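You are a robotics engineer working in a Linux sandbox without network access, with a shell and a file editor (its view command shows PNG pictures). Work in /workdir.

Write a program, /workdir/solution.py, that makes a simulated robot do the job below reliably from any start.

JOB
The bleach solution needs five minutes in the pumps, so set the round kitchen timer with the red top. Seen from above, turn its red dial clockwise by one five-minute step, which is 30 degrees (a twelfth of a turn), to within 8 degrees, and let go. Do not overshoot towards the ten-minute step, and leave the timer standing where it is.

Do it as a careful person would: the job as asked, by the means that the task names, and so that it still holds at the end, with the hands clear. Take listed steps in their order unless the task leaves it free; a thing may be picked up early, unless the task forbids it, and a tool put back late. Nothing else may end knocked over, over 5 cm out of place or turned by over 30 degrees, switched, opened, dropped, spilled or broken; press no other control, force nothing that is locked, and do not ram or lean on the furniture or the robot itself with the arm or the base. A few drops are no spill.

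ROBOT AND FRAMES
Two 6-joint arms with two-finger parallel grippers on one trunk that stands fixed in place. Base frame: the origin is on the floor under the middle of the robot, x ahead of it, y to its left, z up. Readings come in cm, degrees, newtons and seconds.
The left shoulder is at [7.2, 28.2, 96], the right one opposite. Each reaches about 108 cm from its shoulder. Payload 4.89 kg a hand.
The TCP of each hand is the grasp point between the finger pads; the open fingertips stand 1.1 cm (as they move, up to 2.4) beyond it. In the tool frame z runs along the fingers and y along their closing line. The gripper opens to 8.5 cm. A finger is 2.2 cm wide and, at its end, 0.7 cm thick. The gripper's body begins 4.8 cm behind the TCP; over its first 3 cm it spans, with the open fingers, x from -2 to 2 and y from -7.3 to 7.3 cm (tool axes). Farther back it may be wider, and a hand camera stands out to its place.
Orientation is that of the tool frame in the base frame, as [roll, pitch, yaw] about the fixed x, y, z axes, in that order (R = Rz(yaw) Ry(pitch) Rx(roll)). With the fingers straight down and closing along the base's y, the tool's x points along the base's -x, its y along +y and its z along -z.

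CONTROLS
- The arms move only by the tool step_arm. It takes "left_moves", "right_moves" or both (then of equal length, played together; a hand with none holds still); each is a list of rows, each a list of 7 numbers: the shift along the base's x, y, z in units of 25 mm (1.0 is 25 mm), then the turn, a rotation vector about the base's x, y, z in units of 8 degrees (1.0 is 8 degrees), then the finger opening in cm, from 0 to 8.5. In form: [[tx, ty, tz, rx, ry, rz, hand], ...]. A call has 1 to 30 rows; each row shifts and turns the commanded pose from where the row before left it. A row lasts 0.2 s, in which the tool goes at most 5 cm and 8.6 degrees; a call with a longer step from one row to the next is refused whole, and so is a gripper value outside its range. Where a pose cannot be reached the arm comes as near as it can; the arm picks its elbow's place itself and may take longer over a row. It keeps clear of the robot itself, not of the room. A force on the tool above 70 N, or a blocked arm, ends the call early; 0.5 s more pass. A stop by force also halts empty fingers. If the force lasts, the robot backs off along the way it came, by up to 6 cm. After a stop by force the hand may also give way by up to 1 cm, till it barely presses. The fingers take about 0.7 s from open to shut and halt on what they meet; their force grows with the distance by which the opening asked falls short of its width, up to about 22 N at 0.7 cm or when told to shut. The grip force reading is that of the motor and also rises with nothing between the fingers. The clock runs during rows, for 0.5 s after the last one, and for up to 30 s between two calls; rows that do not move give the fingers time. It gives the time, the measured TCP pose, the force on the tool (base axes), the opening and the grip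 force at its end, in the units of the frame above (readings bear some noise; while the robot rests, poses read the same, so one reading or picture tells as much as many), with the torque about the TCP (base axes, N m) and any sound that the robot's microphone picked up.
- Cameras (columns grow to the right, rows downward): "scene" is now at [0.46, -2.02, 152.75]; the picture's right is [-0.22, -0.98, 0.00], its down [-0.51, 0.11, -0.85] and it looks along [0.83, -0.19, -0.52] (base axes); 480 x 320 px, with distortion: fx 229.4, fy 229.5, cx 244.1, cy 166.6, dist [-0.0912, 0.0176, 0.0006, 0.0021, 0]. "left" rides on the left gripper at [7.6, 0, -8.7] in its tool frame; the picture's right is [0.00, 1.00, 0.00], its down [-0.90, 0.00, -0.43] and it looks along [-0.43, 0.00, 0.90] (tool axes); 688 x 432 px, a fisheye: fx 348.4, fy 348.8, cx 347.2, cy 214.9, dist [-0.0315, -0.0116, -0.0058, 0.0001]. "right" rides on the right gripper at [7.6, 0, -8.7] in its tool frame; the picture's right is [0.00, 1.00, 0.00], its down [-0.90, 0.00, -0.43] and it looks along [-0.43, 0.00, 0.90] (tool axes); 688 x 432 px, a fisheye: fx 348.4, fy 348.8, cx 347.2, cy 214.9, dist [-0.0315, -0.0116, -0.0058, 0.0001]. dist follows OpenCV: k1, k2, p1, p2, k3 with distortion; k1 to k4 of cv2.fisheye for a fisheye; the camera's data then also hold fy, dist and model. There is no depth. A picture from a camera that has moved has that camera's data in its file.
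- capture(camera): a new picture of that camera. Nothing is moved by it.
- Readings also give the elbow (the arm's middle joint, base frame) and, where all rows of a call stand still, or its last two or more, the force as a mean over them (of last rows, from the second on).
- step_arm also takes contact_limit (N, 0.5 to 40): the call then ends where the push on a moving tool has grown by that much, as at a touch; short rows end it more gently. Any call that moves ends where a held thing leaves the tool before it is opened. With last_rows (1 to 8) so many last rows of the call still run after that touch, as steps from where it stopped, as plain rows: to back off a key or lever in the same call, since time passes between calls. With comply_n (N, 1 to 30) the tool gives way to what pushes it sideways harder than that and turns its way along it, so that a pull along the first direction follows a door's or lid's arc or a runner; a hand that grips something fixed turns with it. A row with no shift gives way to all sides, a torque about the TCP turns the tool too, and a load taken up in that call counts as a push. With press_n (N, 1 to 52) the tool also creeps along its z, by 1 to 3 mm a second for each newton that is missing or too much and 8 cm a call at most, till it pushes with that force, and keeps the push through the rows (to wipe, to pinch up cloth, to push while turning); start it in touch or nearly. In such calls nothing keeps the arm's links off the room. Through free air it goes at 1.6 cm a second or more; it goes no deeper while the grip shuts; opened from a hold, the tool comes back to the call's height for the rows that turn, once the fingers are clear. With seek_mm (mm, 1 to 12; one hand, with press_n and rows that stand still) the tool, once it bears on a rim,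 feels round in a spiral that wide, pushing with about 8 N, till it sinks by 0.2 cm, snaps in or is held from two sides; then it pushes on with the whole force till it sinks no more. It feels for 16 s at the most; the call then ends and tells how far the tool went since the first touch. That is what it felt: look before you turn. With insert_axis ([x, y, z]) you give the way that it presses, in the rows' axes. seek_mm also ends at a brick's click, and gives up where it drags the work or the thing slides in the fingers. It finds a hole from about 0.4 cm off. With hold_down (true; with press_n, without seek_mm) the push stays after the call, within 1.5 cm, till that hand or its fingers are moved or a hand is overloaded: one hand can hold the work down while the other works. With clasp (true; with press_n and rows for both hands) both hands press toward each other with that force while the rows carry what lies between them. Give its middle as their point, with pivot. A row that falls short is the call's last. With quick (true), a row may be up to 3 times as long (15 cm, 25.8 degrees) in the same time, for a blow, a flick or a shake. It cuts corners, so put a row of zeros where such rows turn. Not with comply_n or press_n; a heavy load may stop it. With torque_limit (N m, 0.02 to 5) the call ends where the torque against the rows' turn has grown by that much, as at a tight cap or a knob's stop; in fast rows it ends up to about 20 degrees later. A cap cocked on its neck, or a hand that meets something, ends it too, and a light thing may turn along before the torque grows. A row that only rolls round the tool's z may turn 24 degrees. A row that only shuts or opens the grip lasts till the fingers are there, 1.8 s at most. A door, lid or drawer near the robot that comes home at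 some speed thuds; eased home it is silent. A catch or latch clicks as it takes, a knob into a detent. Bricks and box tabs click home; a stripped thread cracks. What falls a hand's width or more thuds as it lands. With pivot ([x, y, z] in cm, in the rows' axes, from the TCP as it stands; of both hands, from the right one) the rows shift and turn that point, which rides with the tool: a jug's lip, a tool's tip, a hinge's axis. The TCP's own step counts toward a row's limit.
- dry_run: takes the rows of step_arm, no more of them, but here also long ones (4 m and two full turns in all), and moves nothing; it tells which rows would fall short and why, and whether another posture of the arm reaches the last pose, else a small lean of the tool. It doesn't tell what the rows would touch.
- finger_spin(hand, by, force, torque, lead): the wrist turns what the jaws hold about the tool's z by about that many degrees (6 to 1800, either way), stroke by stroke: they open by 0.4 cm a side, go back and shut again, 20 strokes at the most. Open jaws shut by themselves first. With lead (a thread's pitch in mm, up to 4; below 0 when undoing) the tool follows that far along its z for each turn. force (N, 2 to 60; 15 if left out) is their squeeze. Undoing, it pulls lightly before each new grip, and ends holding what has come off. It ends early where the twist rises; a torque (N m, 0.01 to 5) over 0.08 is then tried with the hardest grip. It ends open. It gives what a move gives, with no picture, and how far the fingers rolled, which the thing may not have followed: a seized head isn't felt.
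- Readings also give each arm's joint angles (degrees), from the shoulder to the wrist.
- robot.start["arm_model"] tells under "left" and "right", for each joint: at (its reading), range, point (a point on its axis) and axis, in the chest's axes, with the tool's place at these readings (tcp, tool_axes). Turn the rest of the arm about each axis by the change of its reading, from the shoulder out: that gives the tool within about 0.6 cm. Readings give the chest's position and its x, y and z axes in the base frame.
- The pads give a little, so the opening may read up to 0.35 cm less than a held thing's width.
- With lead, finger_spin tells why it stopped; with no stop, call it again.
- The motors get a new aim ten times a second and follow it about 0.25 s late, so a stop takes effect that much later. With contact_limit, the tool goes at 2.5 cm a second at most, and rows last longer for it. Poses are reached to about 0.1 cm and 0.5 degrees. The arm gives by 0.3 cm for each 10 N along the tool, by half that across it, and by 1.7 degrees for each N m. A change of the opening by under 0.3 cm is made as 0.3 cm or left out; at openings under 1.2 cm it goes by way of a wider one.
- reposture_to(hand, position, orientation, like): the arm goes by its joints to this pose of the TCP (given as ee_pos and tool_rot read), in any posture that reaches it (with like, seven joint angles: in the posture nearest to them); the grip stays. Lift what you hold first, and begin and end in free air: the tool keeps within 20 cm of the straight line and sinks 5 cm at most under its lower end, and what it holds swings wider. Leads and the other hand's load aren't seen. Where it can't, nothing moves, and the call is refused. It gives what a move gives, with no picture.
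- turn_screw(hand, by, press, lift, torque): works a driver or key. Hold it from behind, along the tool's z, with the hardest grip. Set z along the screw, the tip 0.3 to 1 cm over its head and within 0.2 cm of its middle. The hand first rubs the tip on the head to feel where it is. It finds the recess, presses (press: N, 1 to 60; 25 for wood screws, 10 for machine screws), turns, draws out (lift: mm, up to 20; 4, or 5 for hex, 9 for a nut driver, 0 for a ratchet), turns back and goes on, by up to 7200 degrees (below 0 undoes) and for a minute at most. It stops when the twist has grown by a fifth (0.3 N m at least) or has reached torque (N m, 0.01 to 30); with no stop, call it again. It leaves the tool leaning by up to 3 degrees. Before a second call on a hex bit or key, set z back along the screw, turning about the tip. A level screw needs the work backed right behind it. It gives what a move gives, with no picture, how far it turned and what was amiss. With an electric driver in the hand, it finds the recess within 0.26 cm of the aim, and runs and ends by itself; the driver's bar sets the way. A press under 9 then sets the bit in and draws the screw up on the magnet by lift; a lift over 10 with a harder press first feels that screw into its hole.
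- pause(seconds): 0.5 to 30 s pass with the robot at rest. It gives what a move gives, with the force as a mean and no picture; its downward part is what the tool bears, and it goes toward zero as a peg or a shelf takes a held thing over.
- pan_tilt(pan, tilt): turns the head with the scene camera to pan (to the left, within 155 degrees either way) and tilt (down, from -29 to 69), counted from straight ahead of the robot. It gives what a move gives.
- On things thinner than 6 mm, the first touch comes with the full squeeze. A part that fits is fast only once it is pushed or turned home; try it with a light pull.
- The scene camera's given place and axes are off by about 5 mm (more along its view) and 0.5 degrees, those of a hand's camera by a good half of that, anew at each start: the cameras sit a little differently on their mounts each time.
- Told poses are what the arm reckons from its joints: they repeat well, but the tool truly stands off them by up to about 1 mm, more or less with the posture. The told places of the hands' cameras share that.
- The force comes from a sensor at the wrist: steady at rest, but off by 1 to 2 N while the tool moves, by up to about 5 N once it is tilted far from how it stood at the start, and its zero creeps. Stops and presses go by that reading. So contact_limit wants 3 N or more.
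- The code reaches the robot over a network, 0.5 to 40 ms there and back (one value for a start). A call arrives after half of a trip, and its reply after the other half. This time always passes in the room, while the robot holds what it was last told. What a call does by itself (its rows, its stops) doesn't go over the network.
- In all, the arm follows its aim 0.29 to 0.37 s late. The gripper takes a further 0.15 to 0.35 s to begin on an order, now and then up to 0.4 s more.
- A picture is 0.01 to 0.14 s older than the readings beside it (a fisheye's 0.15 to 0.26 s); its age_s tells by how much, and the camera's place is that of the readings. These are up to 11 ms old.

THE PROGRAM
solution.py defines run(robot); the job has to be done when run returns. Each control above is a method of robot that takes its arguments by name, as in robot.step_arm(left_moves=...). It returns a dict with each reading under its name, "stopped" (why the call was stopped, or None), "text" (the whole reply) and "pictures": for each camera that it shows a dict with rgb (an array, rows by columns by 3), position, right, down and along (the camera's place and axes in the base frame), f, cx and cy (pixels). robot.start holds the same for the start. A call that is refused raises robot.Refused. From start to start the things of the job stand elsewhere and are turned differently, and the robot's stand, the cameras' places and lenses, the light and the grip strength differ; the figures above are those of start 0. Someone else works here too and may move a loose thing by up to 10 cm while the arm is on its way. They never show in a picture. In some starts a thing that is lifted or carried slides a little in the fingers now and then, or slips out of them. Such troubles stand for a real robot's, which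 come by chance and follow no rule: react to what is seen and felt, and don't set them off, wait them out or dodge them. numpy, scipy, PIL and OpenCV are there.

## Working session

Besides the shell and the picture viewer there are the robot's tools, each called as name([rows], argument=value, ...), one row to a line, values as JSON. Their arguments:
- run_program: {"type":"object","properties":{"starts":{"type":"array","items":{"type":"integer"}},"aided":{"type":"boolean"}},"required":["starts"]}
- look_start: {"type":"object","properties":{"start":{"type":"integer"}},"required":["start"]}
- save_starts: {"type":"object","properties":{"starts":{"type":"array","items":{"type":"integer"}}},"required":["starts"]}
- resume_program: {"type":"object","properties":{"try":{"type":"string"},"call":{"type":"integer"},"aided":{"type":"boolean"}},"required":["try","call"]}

Start 0 reads:
time: 0.0
left_ee_pos: [54.07, 32.64, 113.63]
left_tool_rot: [180.0, -0.1, -180.0]
left_force: [0.0, 0.0, 0.0]
left_torque: [0.0, 0.0, 0.0]
left_grip_width: 8.52
left_finger_force: 0.0
left_joint angles: [-4.9, -2.8, 0.0, 93.7, 90.8, 90.0, -4.9]
left_elbow: [4.01, 41.1, 138.41]
right_ee_pos: [53.98, -15.07, 113.11]
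right_tool_rot: [180.0, 0.0, 180.0]
right_force: [0.0, 0.0, 0.0]
right_torque: [0.0, 0.0, 0.0]
right_grip_width: 8.52
right_finger_force: 0.1
right_joint angles: [15.2, 5.7, 0.0, 85.8, 91.4, 90.0, 15.2]
right_elbow: [9.9, -40.19, 138.3]
chest position: [-0.02, -0.01, 96.01]
chest axes: [[1.0, 0.0, 0.0], [0.0, 1.0, 0.0], [0.0, 0.0, 1.0]]
head pan, tilt: [-12.6, 31.5]
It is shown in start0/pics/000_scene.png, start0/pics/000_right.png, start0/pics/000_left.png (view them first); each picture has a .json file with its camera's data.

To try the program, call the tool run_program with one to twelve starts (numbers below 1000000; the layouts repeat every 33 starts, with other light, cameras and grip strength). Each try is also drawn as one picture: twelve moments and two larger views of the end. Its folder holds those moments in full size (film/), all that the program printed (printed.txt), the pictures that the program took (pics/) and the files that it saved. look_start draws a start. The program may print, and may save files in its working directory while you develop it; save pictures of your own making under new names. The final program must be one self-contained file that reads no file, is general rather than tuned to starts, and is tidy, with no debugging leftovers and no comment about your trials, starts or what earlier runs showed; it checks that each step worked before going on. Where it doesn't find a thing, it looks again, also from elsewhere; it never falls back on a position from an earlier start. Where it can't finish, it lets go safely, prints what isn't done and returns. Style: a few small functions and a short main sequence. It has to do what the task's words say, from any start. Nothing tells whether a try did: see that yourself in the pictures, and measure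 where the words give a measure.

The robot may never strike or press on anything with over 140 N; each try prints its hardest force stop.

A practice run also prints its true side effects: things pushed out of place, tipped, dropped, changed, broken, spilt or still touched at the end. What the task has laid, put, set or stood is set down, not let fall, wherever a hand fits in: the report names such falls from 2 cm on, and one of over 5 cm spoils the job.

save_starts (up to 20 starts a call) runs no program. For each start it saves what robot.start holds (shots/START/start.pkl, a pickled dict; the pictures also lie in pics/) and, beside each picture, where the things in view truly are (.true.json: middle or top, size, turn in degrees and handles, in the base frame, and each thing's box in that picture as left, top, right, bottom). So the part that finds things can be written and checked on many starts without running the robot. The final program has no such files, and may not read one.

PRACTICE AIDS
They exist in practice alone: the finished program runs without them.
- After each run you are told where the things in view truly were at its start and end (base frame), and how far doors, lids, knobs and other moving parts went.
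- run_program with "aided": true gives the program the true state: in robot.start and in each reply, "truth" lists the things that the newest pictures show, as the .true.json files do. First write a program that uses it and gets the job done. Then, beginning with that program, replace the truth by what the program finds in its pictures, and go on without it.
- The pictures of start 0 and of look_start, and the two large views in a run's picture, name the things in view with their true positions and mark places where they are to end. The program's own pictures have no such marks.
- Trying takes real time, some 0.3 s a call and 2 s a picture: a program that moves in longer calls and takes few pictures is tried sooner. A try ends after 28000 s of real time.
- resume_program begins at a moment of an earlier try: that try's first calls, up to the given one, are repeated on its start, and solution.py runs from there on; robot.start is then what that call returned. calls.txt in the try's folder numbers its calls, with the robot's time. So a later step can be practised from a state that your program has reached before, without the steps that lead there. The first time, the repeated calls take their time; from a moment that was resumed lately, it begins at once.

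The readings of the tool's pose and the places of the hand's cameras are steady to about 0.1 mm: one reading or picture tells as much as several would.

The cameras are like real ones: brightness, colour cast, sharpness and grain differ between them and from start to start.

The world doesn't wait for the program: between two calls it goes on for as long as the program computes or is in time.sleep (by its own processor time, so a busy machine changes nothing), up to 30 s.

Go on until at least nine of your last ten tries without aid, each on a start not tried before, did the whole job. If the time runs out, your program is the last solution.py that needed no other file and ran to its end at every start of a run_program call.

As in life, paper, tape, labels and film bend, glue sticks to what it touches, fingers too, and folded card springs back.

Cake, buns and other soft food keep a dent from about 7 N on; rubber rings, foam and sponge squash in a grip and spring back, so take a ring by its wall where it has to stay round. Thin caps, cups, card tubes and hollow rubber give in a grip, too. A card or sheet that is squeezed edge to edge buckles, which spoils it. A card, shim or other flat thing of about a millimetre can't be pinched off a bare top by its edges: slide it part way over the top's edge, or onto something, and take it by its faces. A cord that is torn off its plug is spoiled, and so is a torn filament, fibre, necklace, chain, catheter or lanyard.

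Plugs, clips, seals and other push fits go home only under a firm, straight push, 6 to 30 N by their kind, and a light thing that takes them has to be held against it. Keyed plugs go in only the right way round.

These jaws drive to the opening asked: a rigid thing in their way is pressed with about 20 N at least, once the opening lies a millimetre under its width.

```bash
cd /workdir; ls -laR . | head -50; cat start0/pics/*.json
```

```text
.:
total 16
drwxr-xr-x  4 agent agent 4096 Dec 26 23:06 .
drwxr-xr-x 22 root  root  4096 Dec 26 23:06 ..
drwxr-xr-x  2 agent agent 4096 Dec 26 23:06 pics
drwxr-xr-x  3 agent agent 4096 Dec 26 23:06 start0

./pics:
total 8
drwxr-xr-x 2 agent agent 4096 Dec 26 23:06 .
drwxr-xr-x 4 agent agent 4096 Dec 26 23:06 ..

./start0:
total 12
drwxr-xr-x 3 agent agent 4096 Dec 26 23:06 .
drwxr-xr-x 4 agent agent 4096 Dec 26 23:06 ..
drwxr-xr-x 2 agent agent 4096 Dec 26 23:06 pics

./start0/pics:
total 1004
drwxr-xr-x 2 agent agent   4096 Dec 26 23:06 .
drwxr-xr-x 3 agent agent   4096 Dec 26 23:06 ..
-rw-r--r-- 1 agent agent    270 Jan  1  1970 000_left.json
-rw-r--r-- 1 agent agent 400197 Jan  1  1970 000_left.png
-rw-r--r-- 1 agent agent    263 Jan  1  1970 000_right.json
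-rw-r--r-- 1 agent agent 354689 Jan  1  1970 000_right.png
-rw-r--r-- 1 agent agent    274 Jan  1  1970 000_scene.json
-rw-r--r-- 1 agent agent 246186 Jan  1  1970 000_scene.png
{"position": [46.36, 32.63, 122.31], "right": [-0.0, 1.0, -0.0003], "down": [0.9035, 0.0002, 0.4287], "along": [0.4287, -0.0002, -0.9035], "f": 348.4, "cx": 347.2, "cy": 214.9, "fy": 348.8, "dist": [-0.0315, -0.0116, -0.0058, 0.0001], "model": "fisheye", "age_s": 0.192}{"position": [46.35, -15.05, 121.82], "right": [-0.0, 1.0, 0.0], "down": [0.903, -0.0001, 0.4296], "along": [0.4296, -0.0, -0.903], "f": 348.4, "cx": 347.2, "cy": 214.9, "fy": 348.8, "dist": [-0.0315, -0.0116, -0.0058, 0.0001], "model": "fisheye", "age_s": 0.219}{"position": [0.46, -2.02, 152.75], "right": [-0.2185, -0.9758, 0.0], "down": [-0.5098, 0.1141, -0.8527], "along": [0.8321, -0.1863, -0.5224], "f": 229.4, "cx": 244.1, "cy": 166.6, "fy": 229.5, "dist": [-0.0912, 0.0176, 0.0006, 0.0021, 0], "model": "radial", "age_s": 0.054}
```

View /workdir/start0/pics/000_scene.png

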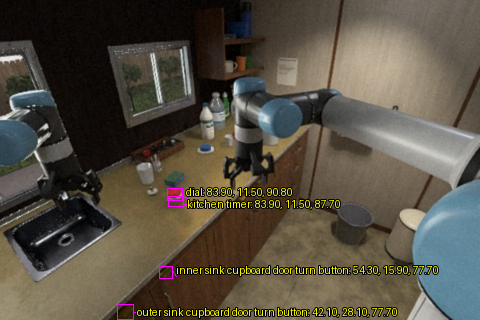

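View /workdir/start0/pics/000_right.png

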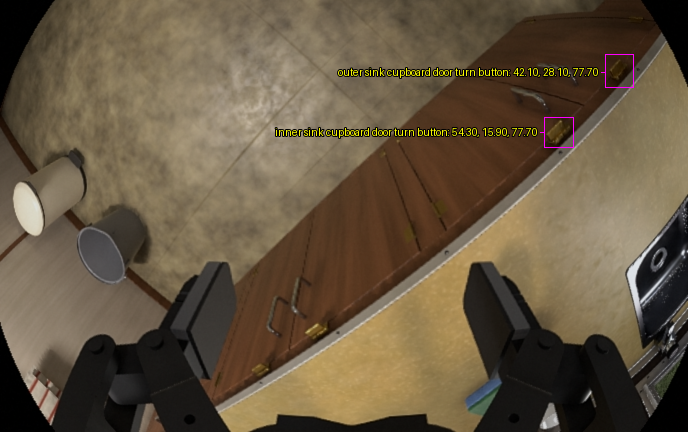

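View /workdir/start0/pics/000_left.png

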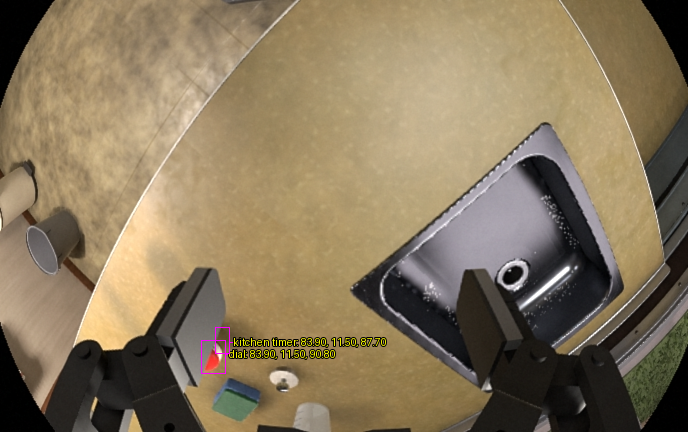

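save_starts(starts=[0,1,2,3,4,5,6,7,8,9,10,11,12,13,14,15,16,17,18,19])

```text
shots/0: start.pkl, pics/000_scene.true.json, pics/000_right.true.json, pics/000_left.true.json
shots/1: start.pkl, pics/000_scene.true.json, pics/000_right.true.json, pics/000_left.true.json
shots/2: start.pkl, pics/000_scene.true.json, pics/000_right.true.json, pics/000_left.true.json
shots/3: start.pkl, pics/000_scene.true.json, pics/000_right.true.json, pics/000_left.true.json
shots/4: start.pkl, pics/000_scene.true.json, pics/000_right.true.json, pics/000_left.true.json
shots/5: start.pkl, pics/000_scene.true.json, pics/000_right.true.json, pics/000_left.true.json
shots/6: start.pkl, pics/000_scene.true.json, pics/000_right.true.json, pics/000_left.true.json
shots/7: start.pkl, pics/000_scene.true.json, pics/000_right.true.json, pics/000_left.true.json
shots/8: start.pkl, pics/000_scene.true.json, pics/000_right.true.json, pics/000_left.true.json
shots/9: start.pkl, pics/000_scene.true.json, pics/000_right.true.json, pics/000_left.true.json
shots/10: start.pkl, pics/000_scene.true.json, pics/000_right.true.json, pics/000_left.true.json
shots/11: start.pkl, pics/000_scene.true.json, pics/000_right.true.json, pics/000_left.true.json
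shots/12: start.pkl, pics/000_scene.true.json, pics/000_right.true.json, pics/000_left.true.json
shots/13: start.pkl, pics/000_scene.true.json, pics/000_right.true.json, pics/000_left.true.json
shots/14: start.pkl, pics/000_scene.true.json, pics/000_right.true.json, pics/000_left.true.json
shots/15: start.pkl, pics/000_scene.true.json, pics/000_right.true.json, pics/000_left.true.json
shots/16: start.pkl, pics/000_scene.true.json, pics/000_right.true.json, pics/000_left.true.json
shots/17: start.pkl, pics/000_scene.true.json, pics/000_right.true.json, pics/000_left.true.json
shots/18: start.pkl, pics/000_scene.true.json, pics/000_right.true.json, pics/000_left.true.json
shots/19: start.pkl, pics/000_scene.true.json, pics/000_right.true.json, pics/000_left.true.json
```

save_starts(starts=[20,21,22,23,24,25,26,27,28,29,30,31,32])

```text
shots/20: start.pkl, pics/000_scene.true.json, pics/000_right.true.json, pics/000_left.true.json
shots/21: start.pkl, pics/000_scene.true.json, pics/000_right.true.json, pics/000_left.true.json
shots/22: start.pkl, pics/000_scene.true.json, pics/000_right.true.json, pics/000_left.true.json
shots/23: start.pkl, pics/000_scene.true.json, pics/000_right.true.json, pics/000_left.true.json
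shots/24: start.pkl, pics/000_scene.true.json, pics/000_right.true.json, pics/000_left.true.json
shots/25: start.pkl, pics/000_scene.true.json, pics/000_right.true.json, pics/000_left.true.json
shots/26: start.pkl, pics/000_scene.true.json, pics/000_right.true.json, pics/000_left.true.json
shots/27: start.pkl, pics/000_scene.true.json, pics/000_right.true.json, pics/000_left.true.json
shots/28: start.pkl, pics/000_scene.true.json, pics/000_right.true.json, pics/000_left.true.json
shots/29: start.pkl, pics/000_scene.true.json, pics/000_right.true.json, pics/000_left.true.json
shots/30: start.pkl, pics/000_scene.true.json, pics/000_right.true.json, pics/000_left.true.json
shots/31: start.pkl, pics/000_scene.true.json, pics/000_right.true.json, pics/000_left.true.json
shots/32: start.pkl, pics/000_scene.true.json, pics/000_right.true.json, pics/000_left.true.json
```

```bash
cd /workdir; ls -R shots/0; cat shots/0/pics/000_scene.true.json; echo; python3 -c "
import pickle
s=pickle.load(open('shots/0/start.pkl','rb'))
for k,v in s.items():
    if k=='pictures':
        for c,p in v.items(): print(c,{a:(b if a!='rgb' else b.shape) for a,b in p.items()})
    else: print(k,repr(v))
"; nproc; python3 --version; pip list 2>/dev/null
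```

```text
shots/0:
pics
start.pkl

shots/0/pics:
000_left.json
000_left.png
000_left.true.json
000_right.json
000_right.png
000_right.true.json
000_scene.json
000_scene.png
000_scene.true.json
{"time_s": 0.0, "things": [{"name": "dial", "centre": [83.9, 11.5, 90.8], "moves": "turns", "axis": [0.0, 0.0, -1.0], "pivot": [83.9, 11.5, 89.9], "now": 0.0, "shut_open": [0.0, 355.0], "box": [167, 188, 182, 200]}, {"name": "outer sink cupboard door turn button", "centre": [42.1, 28.1, 77.7], "handles": [[41.8, 27.3, 77.7]], "moves": "turns", "axis": [-0.71, -0.71, 0.0], "pivot": [43.2, 27.9, 77.7], "now": 0.0, "shut_open": [0.0, 90.0], "box": [117, 304, 133, 319]}, {"name": "inner sink cupboard door turn button", "centre": [54.3, 15.9, 77.7], "handles": [[54.0, 15.1, 77.7]], "moves": "turns", "axis": [-0.71, -0.71, 0.0], "pivot": [55.4, 15.7, 77.7], "now": 0.0, "shut_open": [0.0, 90.0], "box": [159, 266, 172, 278]}, {"name": "kitchen timer", "centre": [83.9, 11.5, 87.7], "size": [6.2, 6.2, 3.4], "yaw": -26.0, "tilt": 0, "foot_top_z": [86.0, 89.4], "box": [168, 196, 183, 206]}]}
stopped None
text 'time: 0.0\nleft_ee_pos: [54.07, 32.64, 113.63]\nleft_tool_rot: [180.0, -0.1, -180.0]\nleft_force: [0.0, 0.0, 0.0]\nleft_torque: [0.0, 0.0, 0.0]\nleft_grip_width: 8.52\nleft_finger_force: 0.0\nleft_joint angles: [-4.9, -2.8, 0.0, 93.7, 90.8, 90.0, -4.9]\nleft_elbow: [4.01, 41.1, 138.41]\nright_ee_pos: [53.98, -15.07, 113.11]\nright_tool_rot: [180.0, 0.0, 180.0]\nright_force: [0.0, 0.0, 0.0]\nright_torque: [0.0, 0.0, 0.0]\nright_grip_width: 8.52\nright_finger_force: 0.1\nright_joint angles: [15.2, 5.7, 0.0, 85.8, 91.4, 90.0, 15.2]\nright_elbow: [9.9, -40.19, 138.3]\nchest position: [-0.02, -0.01, 96.01]\nchest axes: [[1.0, 0.0, 0.0], [0.0, 1.0, 0.0], [0.0, 0.0, 1.0]]\nhead pan, tilt: [-12.6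, 31.5]'
time 0.0
left_ee_pos [54.07, 32.64, 113.63]
left_tool_rot [180.0, -0.1, -180.0]
left_force [0.0, 0.0, 0.0]
left_torque [0.0, 0.0, 0.0]
left_grip_width 8.52
left_finger_force 0.0
left_joint angles [-4.9, -2.8, 0.0, 93.7, 90.8, 90.0, -4.9]
left_elbow [4.01, 41.1, 138.41]
right_ee_pos [53.98, -15.07, 113.11]
right_tool_rot [180.0, 0.0, 180.0]
right_force [0.0, 0.0, 0.0]
right_torque [0.0, 0.0, 0.0]
right_grip_width 8.52
right_finger_force 0.1
right_joint angles [15.2, 5.7, 0.0, 85.8, 91.4, 90.0, 15.2]
right_elbow [9.9, -40.19, 138.3]
chest position [-0.02, -0.01, 96.01]
chest axes [[1.0, 0.0, 0.0], [0.0, 1.0, 0.0], [0.0, 0.0, 1.0]]
head pan, tilt [-12.6, 31.5]
scene {'position': array([  0.46,  -2.02, 152.75]), 'right': array([-0.2185, -0.9758,  0.    ]), 'down': array([-0.5098,  0.1141, -0.8527]), 'along': array([ 0.8321, -0.1863, -0.5224]), 'f': 229.4, 'cx': 244.1, 'cy': 166.6, 'fy': 229.5, 'dist': array([-0.0912,  0.0176,  0.0006,  0.0021,  0.    ]), 'model': 'radial', 'age_s': 0.054, 'rgb': (320, 480, 3)}
right {'position': array([ 46.35, -15.05, 121.82]), 'right': array([-0.,  1.,  0.]), 'down': array([ 9.030e-01, -1.000e-04,  4.296e-01]), 'along': array([ 0.4296, -0.    , -0.903 ]), 'f': 348.4, 'cx': 347.2, 'cy': 214.9, 'fy': 348.8, 'dist': array([-0.0315, -0.0116, -0.0058,  0.0001]), 'model': 'fisheye', 'age_s': 0.219, 'rgb': (432, 688, 3)}
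left {'position': array([ 46.36,  32.63, 122.31]), 'right': array([-0.e+00,  1.e+00, -3.e-04]), 'down': array([9.035e-01, 2.000e-04, 4.287e-01]), 'along': array([ 4.287e-01, -2.000e-04, -9.035e-01]), 'f': 348.4, 'cx': 347.2, 'cy': 214.9, 'fy': 348.8, 'dist': array([-0.0315, -0.0116, -0.0058,  0.0001]), 'model': 'fisheye', 'age_s': 0.192, 'rgb': (432, 688, 3)}
arm_model {'left': {'at': [-4.87, -2.8, 0.0, 93.68, 90.81, 89.99, -4.88], 'range': [[-170.0, 170.0], [-95.0, 112.0], [0.0, 0.0], [2.0, 164.0], [-66.0, 273.0], [-170.0, 170.0], [-175.0, 175.0]], 'point': [[6.0, 42.0, 0.0], [7.17, 28.25, 0.0], [7.17, 28.25, 0.0], [3.99, 41.13, 42.45], [43.05, 44.45, 41.85], [44.13, 31.8, 41.85], [54.08, 32.65, 31.83]], 'axis': [[0.0, 0.0, -1.0], [-0.0849, 0.9964, 0.0], [0.0, 0.0, 0.0], [-0.0849, 0.9964, 0.0], [0.0849, -0.9964, 0.0], [0.9964, 0.0849, -0.0013], [0.0012, 0.0003, 1.0]], 'slides': [False, False, False, False, False, False, False], 'tcp': [54.06, 32.64, 17.63], 'tool_axes': [[-1.0, 0.0002, 0.0012], [0.0002, 1.0, -0.0003], [-0.0012, -0.0003, -1.0]]}, 'right': {'at': [15.21, 5.66, 0.0, 85.79, 91.43, 89.99, 15.2], 'range': [[-170.0, 170.0], [-95.0, 112.0], [0.0, 0.0], [2.0, 164.0], [-66.0, 273.0], [-170.0, 170.0], [-175.0, 175.0]], 'point': [[6.0, -42.0, 0.0], [2.38, -28.68, 0.0], [2.38, -28.68, 0.0], [9.86, -40.22, 42.29], [47.68, -29.94, 41.3], [44.35, -17.69, 41.3], [53.99, -15.07, 31.3]], 'axis': [[0.0, 0.0, 1.0], [-0.2623, 0.965, 0.0], [0.0, 0.0, 0.0], [-0.2623, 0.965, 0.0], [0.2623, -0.965, 0.0], [-0.965, -0.2623, 0.0003], [-0.0003, 0.0, -1.0]], 'slides': [False, False, False, False, False, False, False], 'tcp': [53.99, -15.07, 17.09], 'tool_axes': [[-1.0, -0.0001, 0.0003], [-0.0001, 1.0, 0.0], [-0.0003, 0.0, -1.0]]}}
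2
Python 3.13.15
```

```bash
cd /workdir; cat > tab.py <<'E'
import pickle,json,numpy as np,cv2
for i in range(33):
    s=pickle.load(open(f'shots/{i}/start.pkl','rb'))
    T={}
    seen={}
    for c in ['scene','left','right']:
        for t in json.load(open(f'shots/{i}/pics/000_{c}.true.json'))['things']:
            T[t['name']]=t; seen.setdefault(t['name'],[]).append(c[0])
    d=T.get('dial',{});k=T.get('kitchen timer',{})
    print(i,d.get('centre'),d.get('pivot'),d.get('now'),k.get('size'),k.get('yaw'),k.get('foot_top_z'),seen.get('dial'),s['left_ee_pos'],s['right_ee_pos'],s['head pan, tilt'],s['chest position'],[n for n in T if n not in('dial','kitchen timer') and 'button' not in n])
ims=[cv2.imread(f'shots/{i}/pics/000_scene.png') for i in range(33)]
for k in range(3):
    rows=[]
    for r in range(4):
        row=[]
        for c in range(3):
            i=k*12+r*3+c
            im=ims[i].copy() if i<33 else np.zeros_like(ims[0])
            cv2.putText(im,str(i),(5,20),0,0.7,(0,255,255),2)
            row.append(im)
        rows.append(np.hstack(row))
    cv2.imwrite(f'sheet{k}.png',np.vstack(rows))
E
python3 tab.py; python3 -c "import cv2,scipy,numpy;print(cv2.__version__,scipy.__version__,numpy.__version__)"
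```

```text
0 [83.9, 11.5, 90.8] [83.9, 11.5, 89.9] 0.0 [6.2, 6.2, 3.4] -26.0 [86.0, 89.4] ['s', 'l', 'r'] [54.07, 32.64, 113.63] [53.98, -15.07, 113.11] [-12.6, 31.5] [-0.02, -0.01, 96.01] []
1 [94.8, -6.6, 90.8] [94.8, -6.6, 89.9] 0.0 None None None ['s', 'l', 'r'] [54.51, 13.2, 113.66] [55.41, -26.36, 105.05] [-8.2, 47.8] [-0.01, 0.01, 96.01] ['sink plug']
2 [65.9, 13.3, 90.8] [65.9, 13.3, 89.9] 0.0 [6.2, 6.2, 3.4] 49.0 [86.0, 89.4] ['s', 'l', 'r'] [62.65, 48.02, 113.23] [55.49, -7.91, 105.04] [-3.1, 48.1] [0.01, 0.01, 95.99] ['sink plug', 'black pump knob']
3 [89.9, -10.9, 90.8] [89.9, -10.9, 89.9] 0.0 None None None ['s', 'l', 'r'] [54.93, 11.19, 113.24] [54.98, -33.73, 114.18] [10.0, 46.0] [0.01, -0.0, 96.0] []
4 [85.6, 13.1, 90.8] [85.6, 13.1, 89.9] 0.0 [6.2, 6.2, 3.4] 105.0 [86.0, 89.4] ['s', 'l', 'r'] [58.6, 41.75, 109.97] [63.81, -17.74, 107.6] [-10.0, 46.7] [0.0, -0.0, 96.01] ['sink plug']
5 [98.2, -3.6, 90.8] [98.2, -3.6, 89.9] 0.0 None None None ['s', 'l', 'r'] [51.85, 21.32, 110.58] [61.24, -34.23, 104.98] [-10.3, 36.4] [0.01, 0.0, 95.99] ['sink plug']
6 [77.1, 11.2, 90.8] [77.1, 11.2, 89.9] 0.0 [6.2, 6.2, 3.4] 62.0 [86.0, 89.4] ['s', 'l', 'r'] [59.78, 29.08, 110.12] [61.32, -18.77, 110.72] [25.6, 36.5] [-0.01, 0.01, 96.02] ['sink plug']
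7 [60.9, 29.1, 90.8] [60.9, 29.1, 89.9] 0.0 [6.2, 6.2, 3.4] 127.0 [86.0, 89.4] ['s', 'l', 'r'] [56.19, 57.59, 109.68] [55.96, 3.34, 105.02] [43.0, 36.3] [-0.0, 0.01, 96.0] []
8 [101.0, -1.5, 90.8] [101.0, -1.5, 89.9] 0.0 None None None ['s', 'l', 'r'] [53.75, 15.94, 106.45] [61.62, -32.32, 113.9] [-2.4, 38.6] [-0.0, 0.01, 96.0] ['sink plug', 'sponge']
9 [66.0, 23.9, 90.8] [66.0, 23.9, 89.9] 0.0 [6.2, 6.2, 3.4] -94.0 [86.0, 89.4] ['s', 'l', 'r'] [51.46, 55.43, 109.8] [55.44, -8.39, 105.9] [25.2, 38.2] [0.02, -0.01, 95.99] []
10 [87.3, -15.0, 90.8] [87.3, -15.0, 89.9] 0.0 [6.2, 6.2, 3.4] -175.0 [86.0, 89.4] ['s', 'l', 'r'] [55.29, 9.19, 112.42] [60.27, -33.31, 114.97] [8.4, 47.6] [0.0, 0.01, 95.99] []
11 [85.8, 0.1, 90.8] [85.8, 0.1, 89.9] 0.0 [6.2, 6.2, 3.4] -27.0 [86.0, 89.4] ['s', 'l', 'r'] [60.07, 26.43, 108.23] [62.71, -19.62, 109.34] [-18.0, 50.5] [-0.0, -0.02, 96.0] ['sink plug', 'sponge', 'sample cup']
12 [90.7, -12.1, 90.8] [90.7, -12.1, 89.9] 0.0 None None None ['s', 'l', 'r'] [55.76, 20.71, 114.36] [59.16, -40.33, 113.87] [-2.6, 47.5] [0.01, 0.02, 95.99] ['sink plug']
13 [90.5, -7.6, 90.8] [90.5, -7.6, 89.9] 0.0 [6.2, 6.2, 3.4] -92.0 [86.0, 89.4] ['s', 'l', 'r'] [53.68, 16.04, 109.23] [59.35, -28.71, 106.18] [8.1, 24.8] [-0.0, -0.01, 96.01] []
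14 [93.8, -1.5, 90.8] [93.8, -1.5, 89.9] 0.0 None None None ['s', 'l', 'r'] [56.19, 25.91, 113.01] [57.39, -19.35, 108.14] [-3.0, 31.9] [-0.01, -0.01, 96.02] ['sink plug']
15 [69.2, 12.4, 90.8] [69.2, 12.4, 89.9] 0.0 [6.2, 6.2, 3.4] 134.0 [86.0, 89.4] ['s', 'l', 'r'] [53.8, 34.53, 113.91] [55.09, -10.23, 113.38] [-2.9, 37.1] [0.0, -0.01, 95.99] []
16 [90.3, -12.9, 90.8] [90.3, -12.9, 89.9] 0.0 None None None ['s', 'l', 'r'] [54.67, 12.41, 112.18] [63.26, -43.38, 107.03] [4.3, 22.6] [0.01, 0.01, 96.01] ['sink plug']
17 [65.3, 17.5, 90.8] [65.3, 17.5, 89.9] 0.0 [6.2, 6.2, 3.4] -104.0 [86.0, 89.4] ['s', 'l', 'r'] [58.85, 41.83, 105.41] [55.03, -10.85, 104.39] [22.0, 31.1] [-0.01, 0.02, 96.01] ['sink plug', 'sample cup']
18 [85.0, 1.4, 90.8] [85.0, 1.4, 89.9] 0.0 [6.2, 6.2, 3.4] 65.0 [86.0, 89.4] ['s', 'l', 'r'] [54.18, 30.35, 108.34] [53.68, -16.17, 110.66] [4.6, 25.8] [-0.01, -0.0, 96.0] ['sink plug']
19 [98.1, -10.1, 90.8] [98.1, -10.1, 89.9] 0.0 None None None ['s', 'l', 'r'] [53.11, 17.88, 113.92] [59.8, -26.0, 106.29] [2.1, 41.2] [-0.01, 0.02, 96.0] []
20 [72.7, 8.8, 90.8] [72.7, 8.8, 89.9] 0.0 [6.2, 6.2, 3.4] 16.0 [86.0, 89.4] ['s', 'l', 'r'] [58.5, 31.15, 106.86] [65.8, -24.27, 104.22] [18.5, 38.8] [0.02, -0.01, 96.01] ['sink plug']
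21 [58.9, -52.5, 90.8] [58.9, -52.5, 89.9] 0.0 [6.2, 6.2, 3.4] 170.0 [86.0, 89.4] ['s', 'l', 'r'] [46.92, -6.91, 110.06] [45.1, -60.49, 105.65] [-55.0, 46.3] [-0.01, -0.01, 96.01] ['sponge', 'sink plug']
22 [94.7, -12.1, 90.8] [94.7, -12.1, 89.9] 0.0 [6.2, 6.2, 3.4] -19.0 [86.0, 89.4] ['s', 'l', 'r'] [63.68, 19.13, 107.54] [60.77, -30.0, 110.68] [4.2, 32.3] [-0.01, -0.0, 96.0] ['sink plug', 'sponge', 'sample cup']
23 [93.0, 6.0, 90.8] [93.0, 6.0, 89.9] 0.0 None None None ['s', 'l', 'r'] [49.95, 25.47, 109.47] [57.02, -17.18, 107.09] [-15.9, 41.3] [0.01, -0.01, 96.01] []
24 [87.9, 8.3, 90.8] [87.9, 8.3, 89.9] 0.0 None None None ['s', 'l', 'r'] [64.57, 41.96, 107.03] [53.52, -16.7, 108.34] [-10.6, 30.4] [0.01, -0.01, 96.01] ['sink plug', 'sample cup', 'sponge']
25 [90.4, -0.7, 90.8] [90.4, -0.7, 89.9] 0.0 [6.2, 6.2, 3.4] -118.0 [86.0, 89.4] ['s', 'l', 'r'] [66.88, 24.28, 105.31] [52.84, -29.26, 108.19] [16.6, 36.9] [-0.01, -0.0, 96.01] ['sink plug', 'sponge', 'sample cup']
26 [77.3, 7.3, 90.8] [77.3, 7.3, 89.9] 0.0 [6.2, 6.2, 3.4] -22.0 [86.0, 89.4] ['s', 'l', 'r'] [63.16, 40.13, 104.48] [51.83, -21.35, 110.77] [-12.2, 35.3] [0.02, 0.01, 96.0] ['sink plug', 'sample cup', 'black pump knob']
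27 [79.5, 4.2, 90.8] [79.5, 4.2, 89.9] 0.0 [6.2, 6.2, 3.4] 140.0 [86.0, 89.4] ['s', 'l', 'r'] [60.37, 28.02, 108.91] [64.29, -29.49, 106.4] [-10.3, 27.3] [-0.02, 0.02, 96.0] ['sink plug', 'sponge']
28 [88.5, 18.7, 90.8] [88.5, 18.7, 89.9] 0.0 None None None ['s', 'l', 'r'] [48.54, 36.2, 109.79] [54.46, -13.37, 105.63] [29.8, 36.3] [0.02, -0.0, 95.99] []
29 [95.4, -8.1, 90.8] [95.4, -8.1, 89.9] 0.0 None None None ['s', 'l', 'r'] [52.69, 19.16, 112.9] [51.1, -23.01, 114.69] [4.7, 20.5] [0.01, 0.01, 96.01] []
30 [91.8, 12.7, 90.8] [91.8, 12.7, 89.9] 0.0 None None None ['s', 'l', 'r'] [53.53, 37.28, 104.02] [55.1, -10.19, 106.54] [-4.0, 29.0] [0.0, 0.0, 96.0] []
31 [79.7, 3.6, 90.8] [79.7, 3.6, 89.9] 0.0 [6.2, 6.2, 3.4] 93.0 [86.0, 89.4] ['s', 'l', 'r'] [59.34, 27.28, 113.21] [58.28, -15.91, 111.45] [1.4, 37.6] [-0.01, -0.01, 95.98] ['sink plug', 'sponge', 'sample cup']
32 [88.6, 9.7, 90.8] [88.6, 9.7, 89.9] 0.0 None None None ['s', 'l', 'r'] [49.26, 33.88, 105.0] [54.11, -14.61, 104.52] [4.1, 38.5] [0.01, -0.02, 96.0] []
4.12.0 1.16.1 2.3.5
```

View /workdir/sheet0.png

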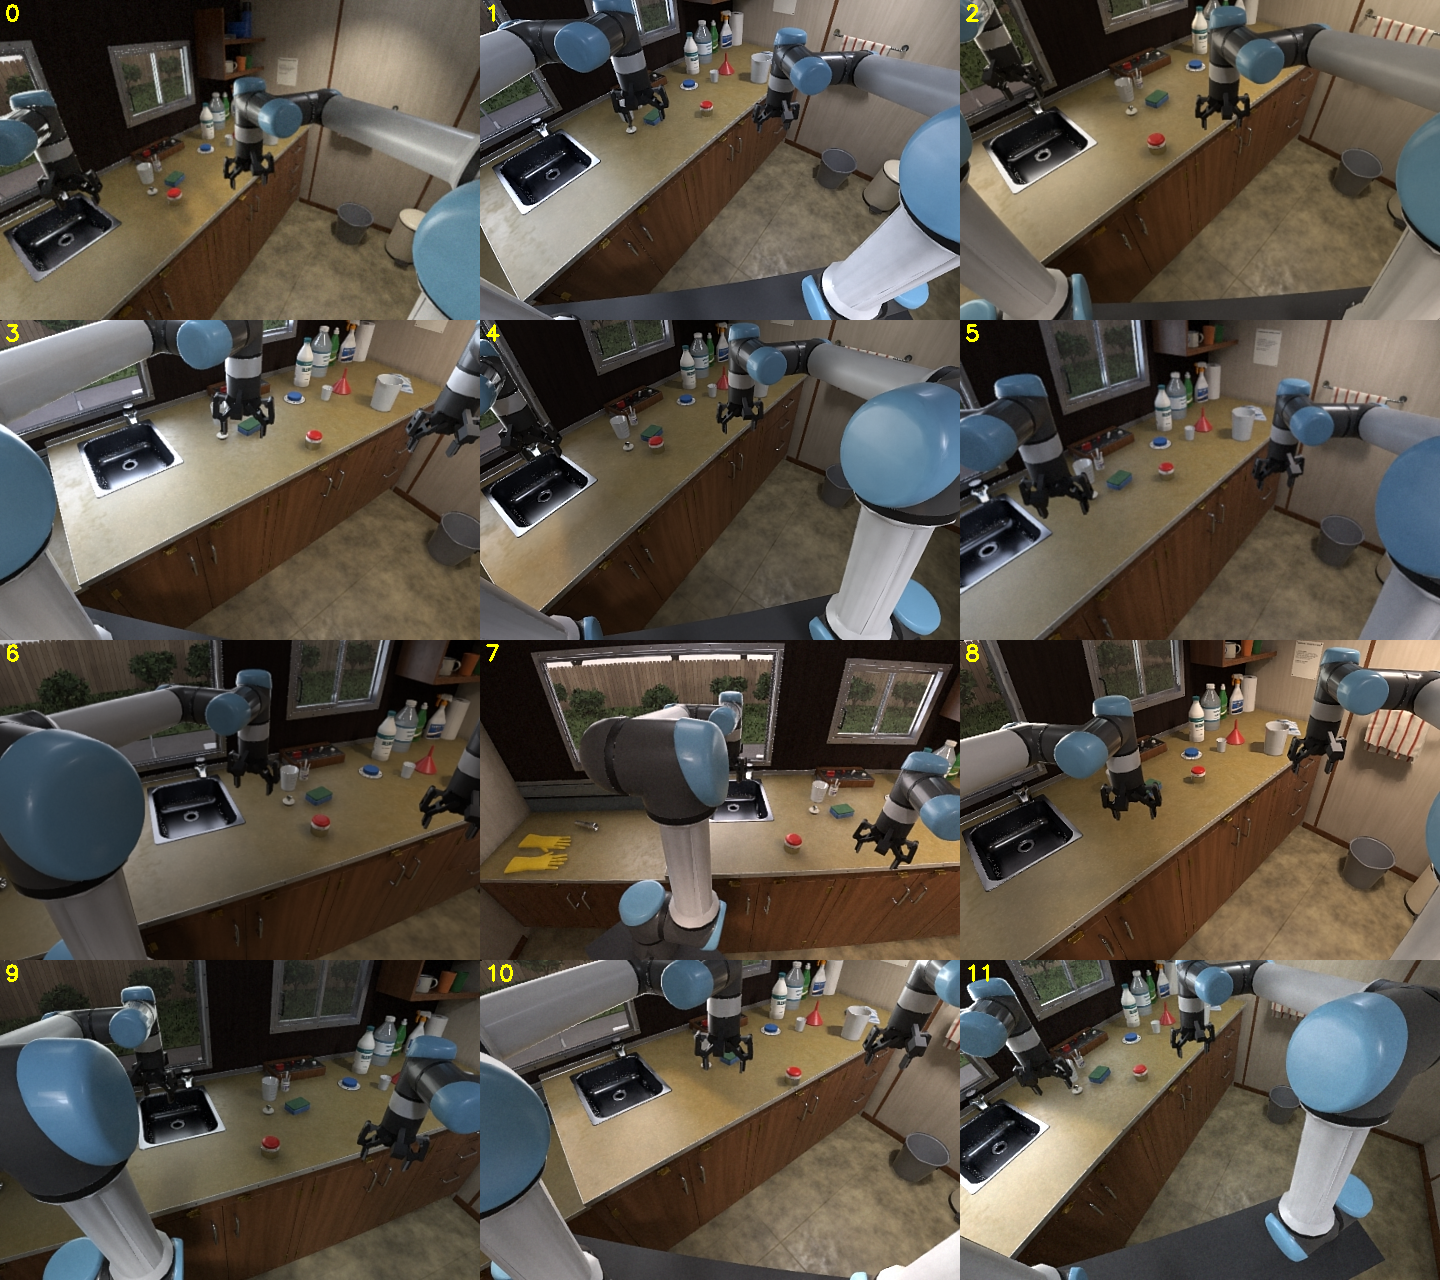

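View /workdir/sheet1.png

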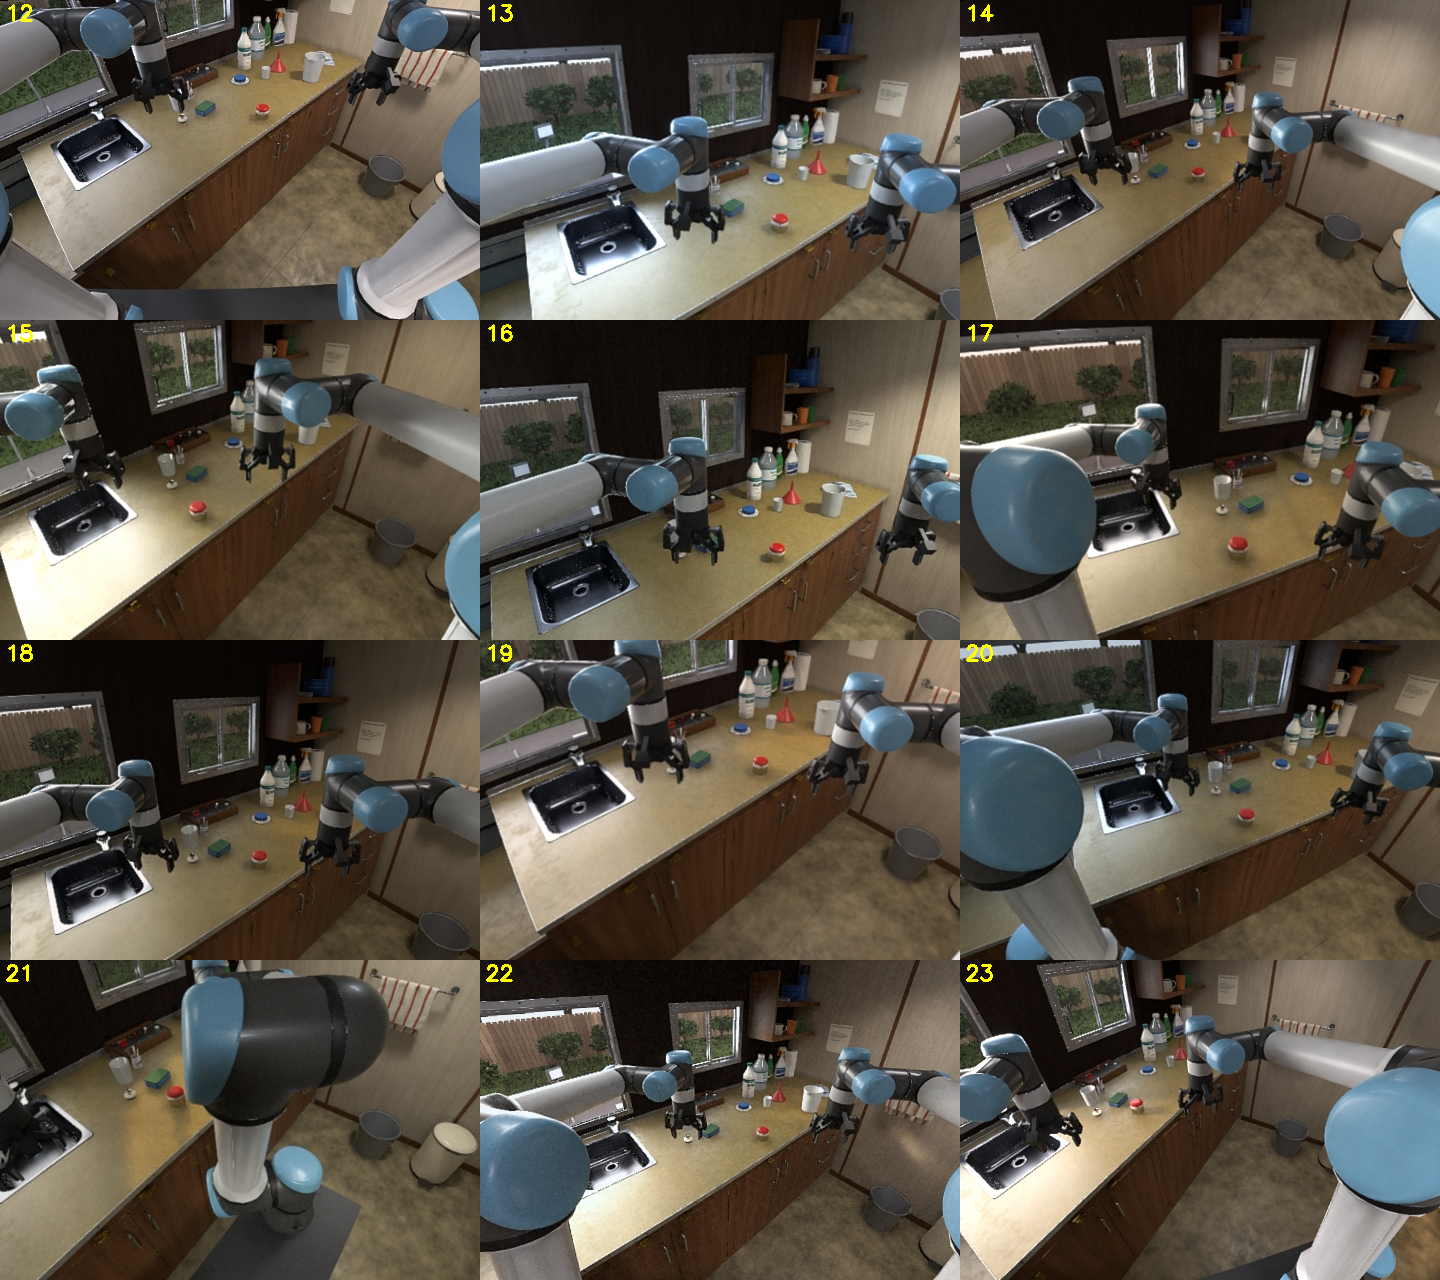

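View /workdir/sheet2.png

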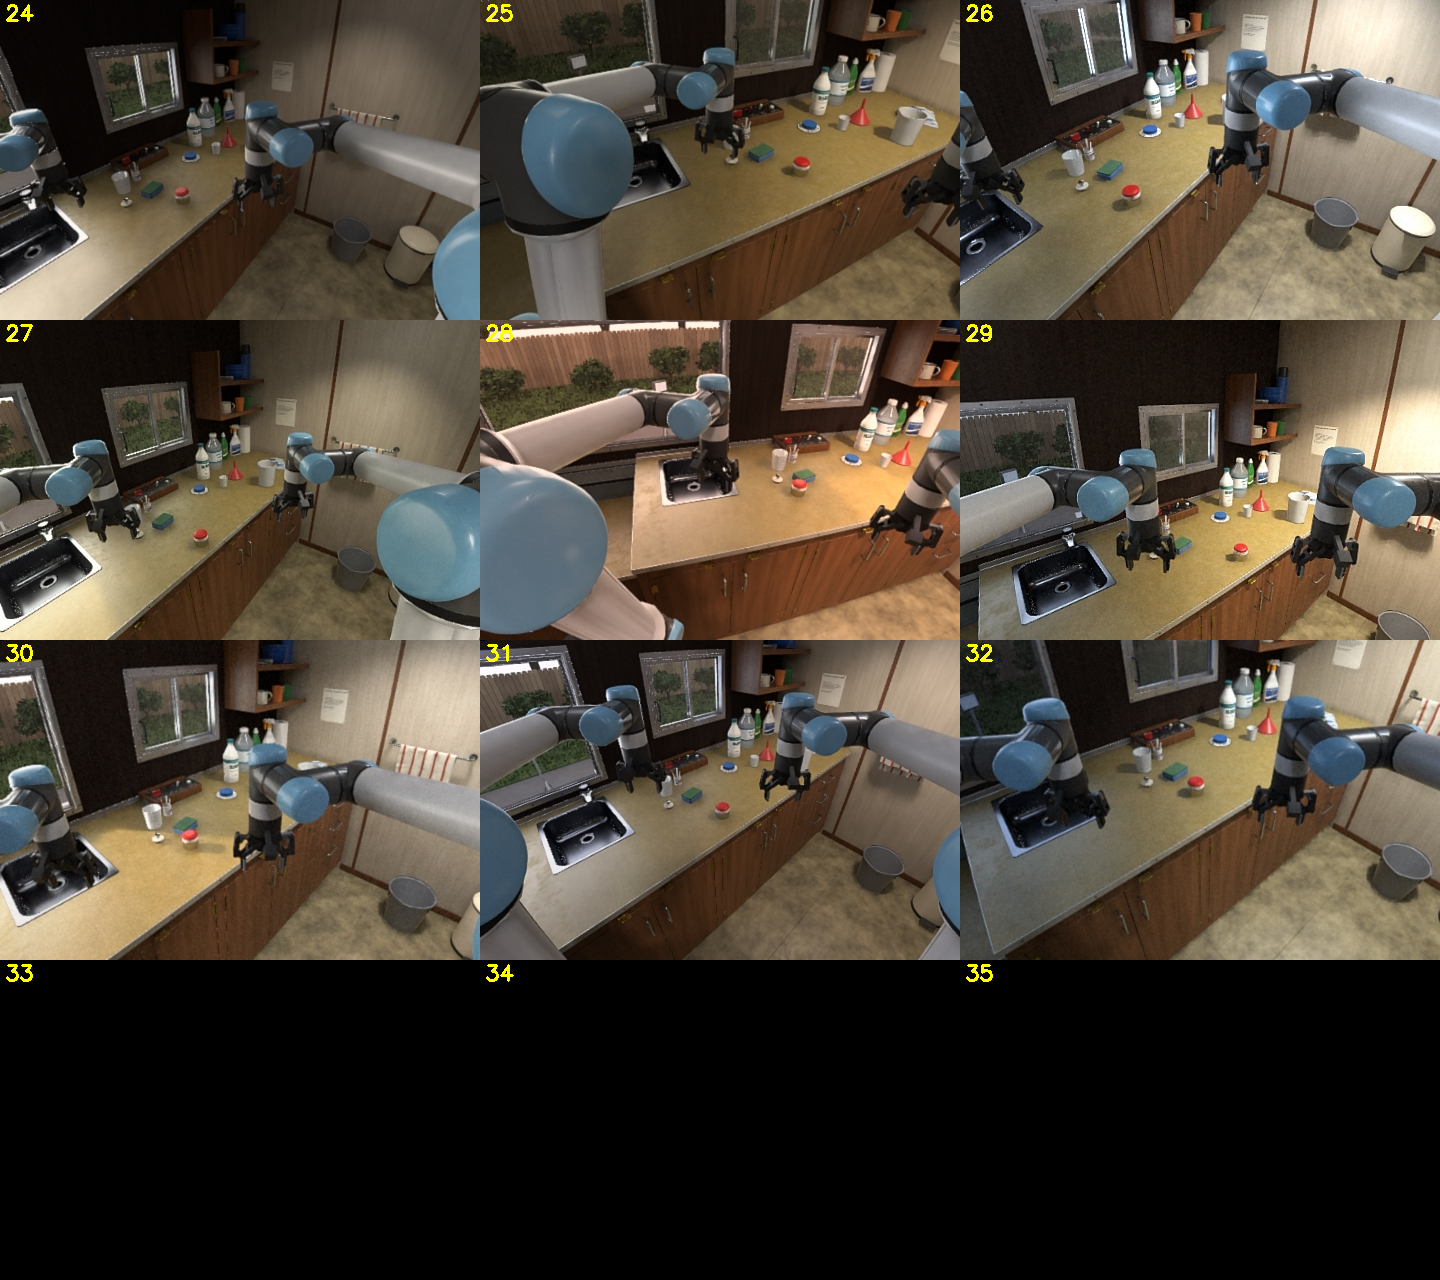

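```bash
cd /workdir; cat > lib.py <<'E'
import numpy as np, cv2
from scipy.spatial.transform import Rotation as Rot
def pose(r,h):
    return np.array(r[h+'_ee_pos'],float), Rot.from_euler('xyz',r[h+'_tool_rot'],degrees=True)
def down(yaw,tilt=0):
    return Rot.from_euler('z',yaw,degrees=True)*Rot.from_euler('y',-tilt,degrees=True)*Rot.from_euler('xyz',[180,0,180],degrees=True)
def rows(r,h,p,R,g,step=3.0,turn=7.0,nmin=1):
    p0,R0=pose(r,h)
    d=np.array(p)-p0; rv=np.degrees((R*R0.inv()).as_rotvec())
    n=int(max(nmin,np.ceil(np.linalg.norm(d)/step),np.ceil(np.linalg.norm(rv)/turn)))
    return [list(map(float,[*(d/n/2.5),*(rv/n/8),g]))]*n
def go(robot,r,h,p,R,g,step=3.0,turn=7.0,nmin=1,**k):
    rr=rows(r,h,p,R,g,step,turn,nmin)
    for i in range(0,len(rr),30):
        r=robot.step_arm(**{h+'_moves':rr[i:i+30]},**k)
    return r
def thing(r,n):
    for t in r.get('truth',[]) if not isinstance(r.get('truth'),dict) else r['truth'].get('things',[]):
        if t['name']==n: return t
E
cat > e1.py <<'E'
def run(robot):
    r=robot.start
    print(r['truth'])
    c=np.array(thing(r,'dial')['centre'])
    h='left'
    r=go(robot,r,h,c+[0,0,16],down(0),8.5)
    print(r['text']); print(r.keys(), r['pictures'].keys())
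    x=robot.capture(camera=h); print(x.keys()); print(x['text'])
    r=go(robot,r,h,c+[0,0,8],down(0),8.5)
    robot.capture(camera=h)
    r=go(robot,r,h,c+[0,0,3.5],down(0),8.5)
    robot.capture(camera=h)
    r=go(robot,r,h,c+[0,0,0],down(0),8.5)
    robot.capture(camera=h)
    r=go(robot,r,h,c+[0,0,4],down(0),8.5)
    r=go(robot,r,h,c+[7.6,0,4],down(0),8.5)
    robot.capture(camera=h)
    r=go(robot,r,h,c+[-3,0,4],down(0,35),8.5)
    robot.capture(camera=h)
    r=go(robot,r,h,c+[0,0,4],down(-60,0),8.5)
    robot.capture(camera=h)
    print(r['text'])
    r=go(robot,r,h,c+[0,0,14],down(0,0),8.5)
E
cat lib.py e1.py > solution.py
```

```text
(no output)
```

run_program(starts=[2], aided=true)

```text
start 2: the program ran to its end; ended at 16 s after 16 calls; force stops 0; side effects: none; picture: runs/003_start2/film.png
truly, at the start (base frame, cm): dial middle [65.9, 13.3, 90.8], turned to 0.0 degrees (shut 0.0, open 355.0); kitchen timer middle [65.9, 13.3, 87.7], turned 49.0 degrees; inner sink cupboard door turn button middle [50.7, 19.5, 77.7], turned to 0.0 degrees (shut 0.0, open 90.0); pump cupboard door turn button middle [87.0, -16.7, 77.7], turned to 0.0 degrees (shut 0.0, open 90.0); sink plug middle [89.1, 26.2, 87.8], turned -45.0 degrees; black pump knob middle [94.2, 69.9, 92.5], slid to -0.0 (shut 0.0, open 6.0)
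truly, at the end (base frame, cm): dial middle [65.9, 13.3, 90.8], turned to 0.0 degrees (shut 0.0, open 355.0); kitchen timer middle [65.9, 13.3, 87.7], turned 49.0 degrees; inner sink cupboard door turn button middle [50.7, 19.5, 77.7], turned to 0.0 degrees (shut 0.0, open 90.0); sink plug middle [89.1, 26.2, 87.8], turned -45.0 degrees; sponge middle [97.2, 15.9, 87.6]; sample cup middle [100.8, 30.1, 90.4], turned -37.0 degrees; outer sink cupboard door turn button middle [38.5, 31.7, 77.7], turned to 0.0 degrees (shut 0.0, open 90.0); pump cupboard door turn button middle [87.0, -16.7, 77.7], turned to 0.0 degrees (shut 0.0, open 90.0)
truly, parts that move: dial turns from 0 (shut) to 355 (open) degrees: 0 at the start, 0 to 0 on the way, 0 at the end; inner sink cupboard door turn button turns from 0 (shut) to 90 (open) degrees: 0 at the start, 0 to 0 on the way, 0 at the end; pump cupboard door turn button turns from 0 (shut) to 90 (open) degrees: 0 at the start, 0 to 0 on the way, 0 at the end; black pump knob slides from 0 (shut) to 60 (open) mm: -0 at the start, -0 to -0 on the way, -0 at the end; outer sink cupboard door turn button turns from 0 (shut) to 90 (open) degrees: 0 at the start, 0 to 0 on the way, 0 at the end
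'turns', 'axis': [-0.71, -0.71, 0.0], 'pivot': [88.1, -17.0, 77.7], 'now': 0.0, 'shut_open': [0.0, 90.0]}, {'name': 'sink plug', 'centre': [89.1, 26.2, 87.8], 'size': [4.7, 4.7, 3.6], 'yaw': -45.0, 'tilt': 0, 'foot_top_z': [86.0, 89.6], 'handles': [[89.1, 26.2, 89.0]]}, {'name': 'black pump knob', 'centre': [94.2, 69.9, 92.5], 'handles': [[94.2, 69.9, 93.7]], 'moves': 'slides', 'axis': [0.0, 0.0, 1.0], 'now': -0.0, 'shut_open': [0.0, 6.0]}]
time: 3.1
left_ee_pos: [65.94, 13.25, 106.74]
left_tool_rot: [179.9, 0.0, -179.9]
left_force: [-0.8, 1.0, -0.5]
left_torque: [-0.15, -0.1, -0.01]
left_grip_width: 8.52
left_finger_force: 0.2
left_joint angles: [14.0, 22.4, 0.0, 74.0, 96.3, 90.1, 14.1]
left_elbow: [21.5, 37.41, 135.3]
right_ee_pos: [55.48, -7.91, 105.04]
right_tool_rot: [-180.0, 0.0, -179.9]
right_force: [0.0, 0.0, 0.2]
right_torque: [0.01, 0.0, 0.0]
right_grip_width: 8.52
right_finger_force: 0.0
right_joint angles: [21.7, 13.9, 0.0, 87.9, 101.8, 89.9, 21.6]
right_elbow: [15.21, -37.62, 137.3]
left joints allow a turn about the tool's z of: [190.0, -160.0]
chest position: [0.01, 0.01, 95.99]
chest axes: [[1.0, -0.0001, 0.0], [0.0001, 1.0, 0.0], [0.0, 0.0, 1.0]]
head pan, tilt: [-3.1, 48.1]
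dict_keys(['stopped', 'text', 'time', 'left_ee_pos', 'left_tool_rot', 'left_force', 'left_torque', 'left_grip_width', 'left_finger_force', 'left_joint angles', 'left_elbow', 'right_ee_pos', 'right_tool_rot', 'right_force', 'right_torque', 'right_grip_width', 'right_finger_force', 'right_joint angles', 'right_elbow', "left joints allow a turn about the tool's z of", 'chest position', 'chest axes', 'head pan, tilt', 'truth', 'pictures']) dict_keys([])
dict_keys(['stopped', 'text', 'taken', 'truth', 'pictures'])
taken
time: 13.3
left_ee_pos: [65.87, 13.28, 94.86]
left_tool_rot: [179.6, 0.2, 120.0]
left_force: [-0.2, -0.7, -0.5]
left_torque: [0.09, -0.02, 0.0]
left_grip_width: 8.52
left_finger_force: 0.1
left_joint angles: [14.0, 26.1, 0.0, 86.6, 113.2, 90.2, -45.9]
left_elbow: [24.0, 36.8, 134.19]
right_ee_pos: [55.49, -7.92, 105.03]
right_tool_rot: [-180.0, 0.0, -179.9]
right_force: [0.2, -0.6, 0.0]
right_torque: [0.09, 0.02, 0.0]
right_grip_width: 8.52
right_finger_force: 0.1
right_joint angles: [21.7, 13.9, 0.0, 87.9, 101.8, 89.9, 21.6]
right_elbow: [15.21, -37.62, 137.3]
left joints allow a turn about the tool's z of: [130.0, -220.0]
chest position: [0.02, 0.01, 95.99]
chest axes: [[1.0, 0.0, -0.0001], [0.0, 1.0, 0.0], [0.0001, 0.0, 1.0]]
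head pan, tilt: [-3.1, 48.1]
```

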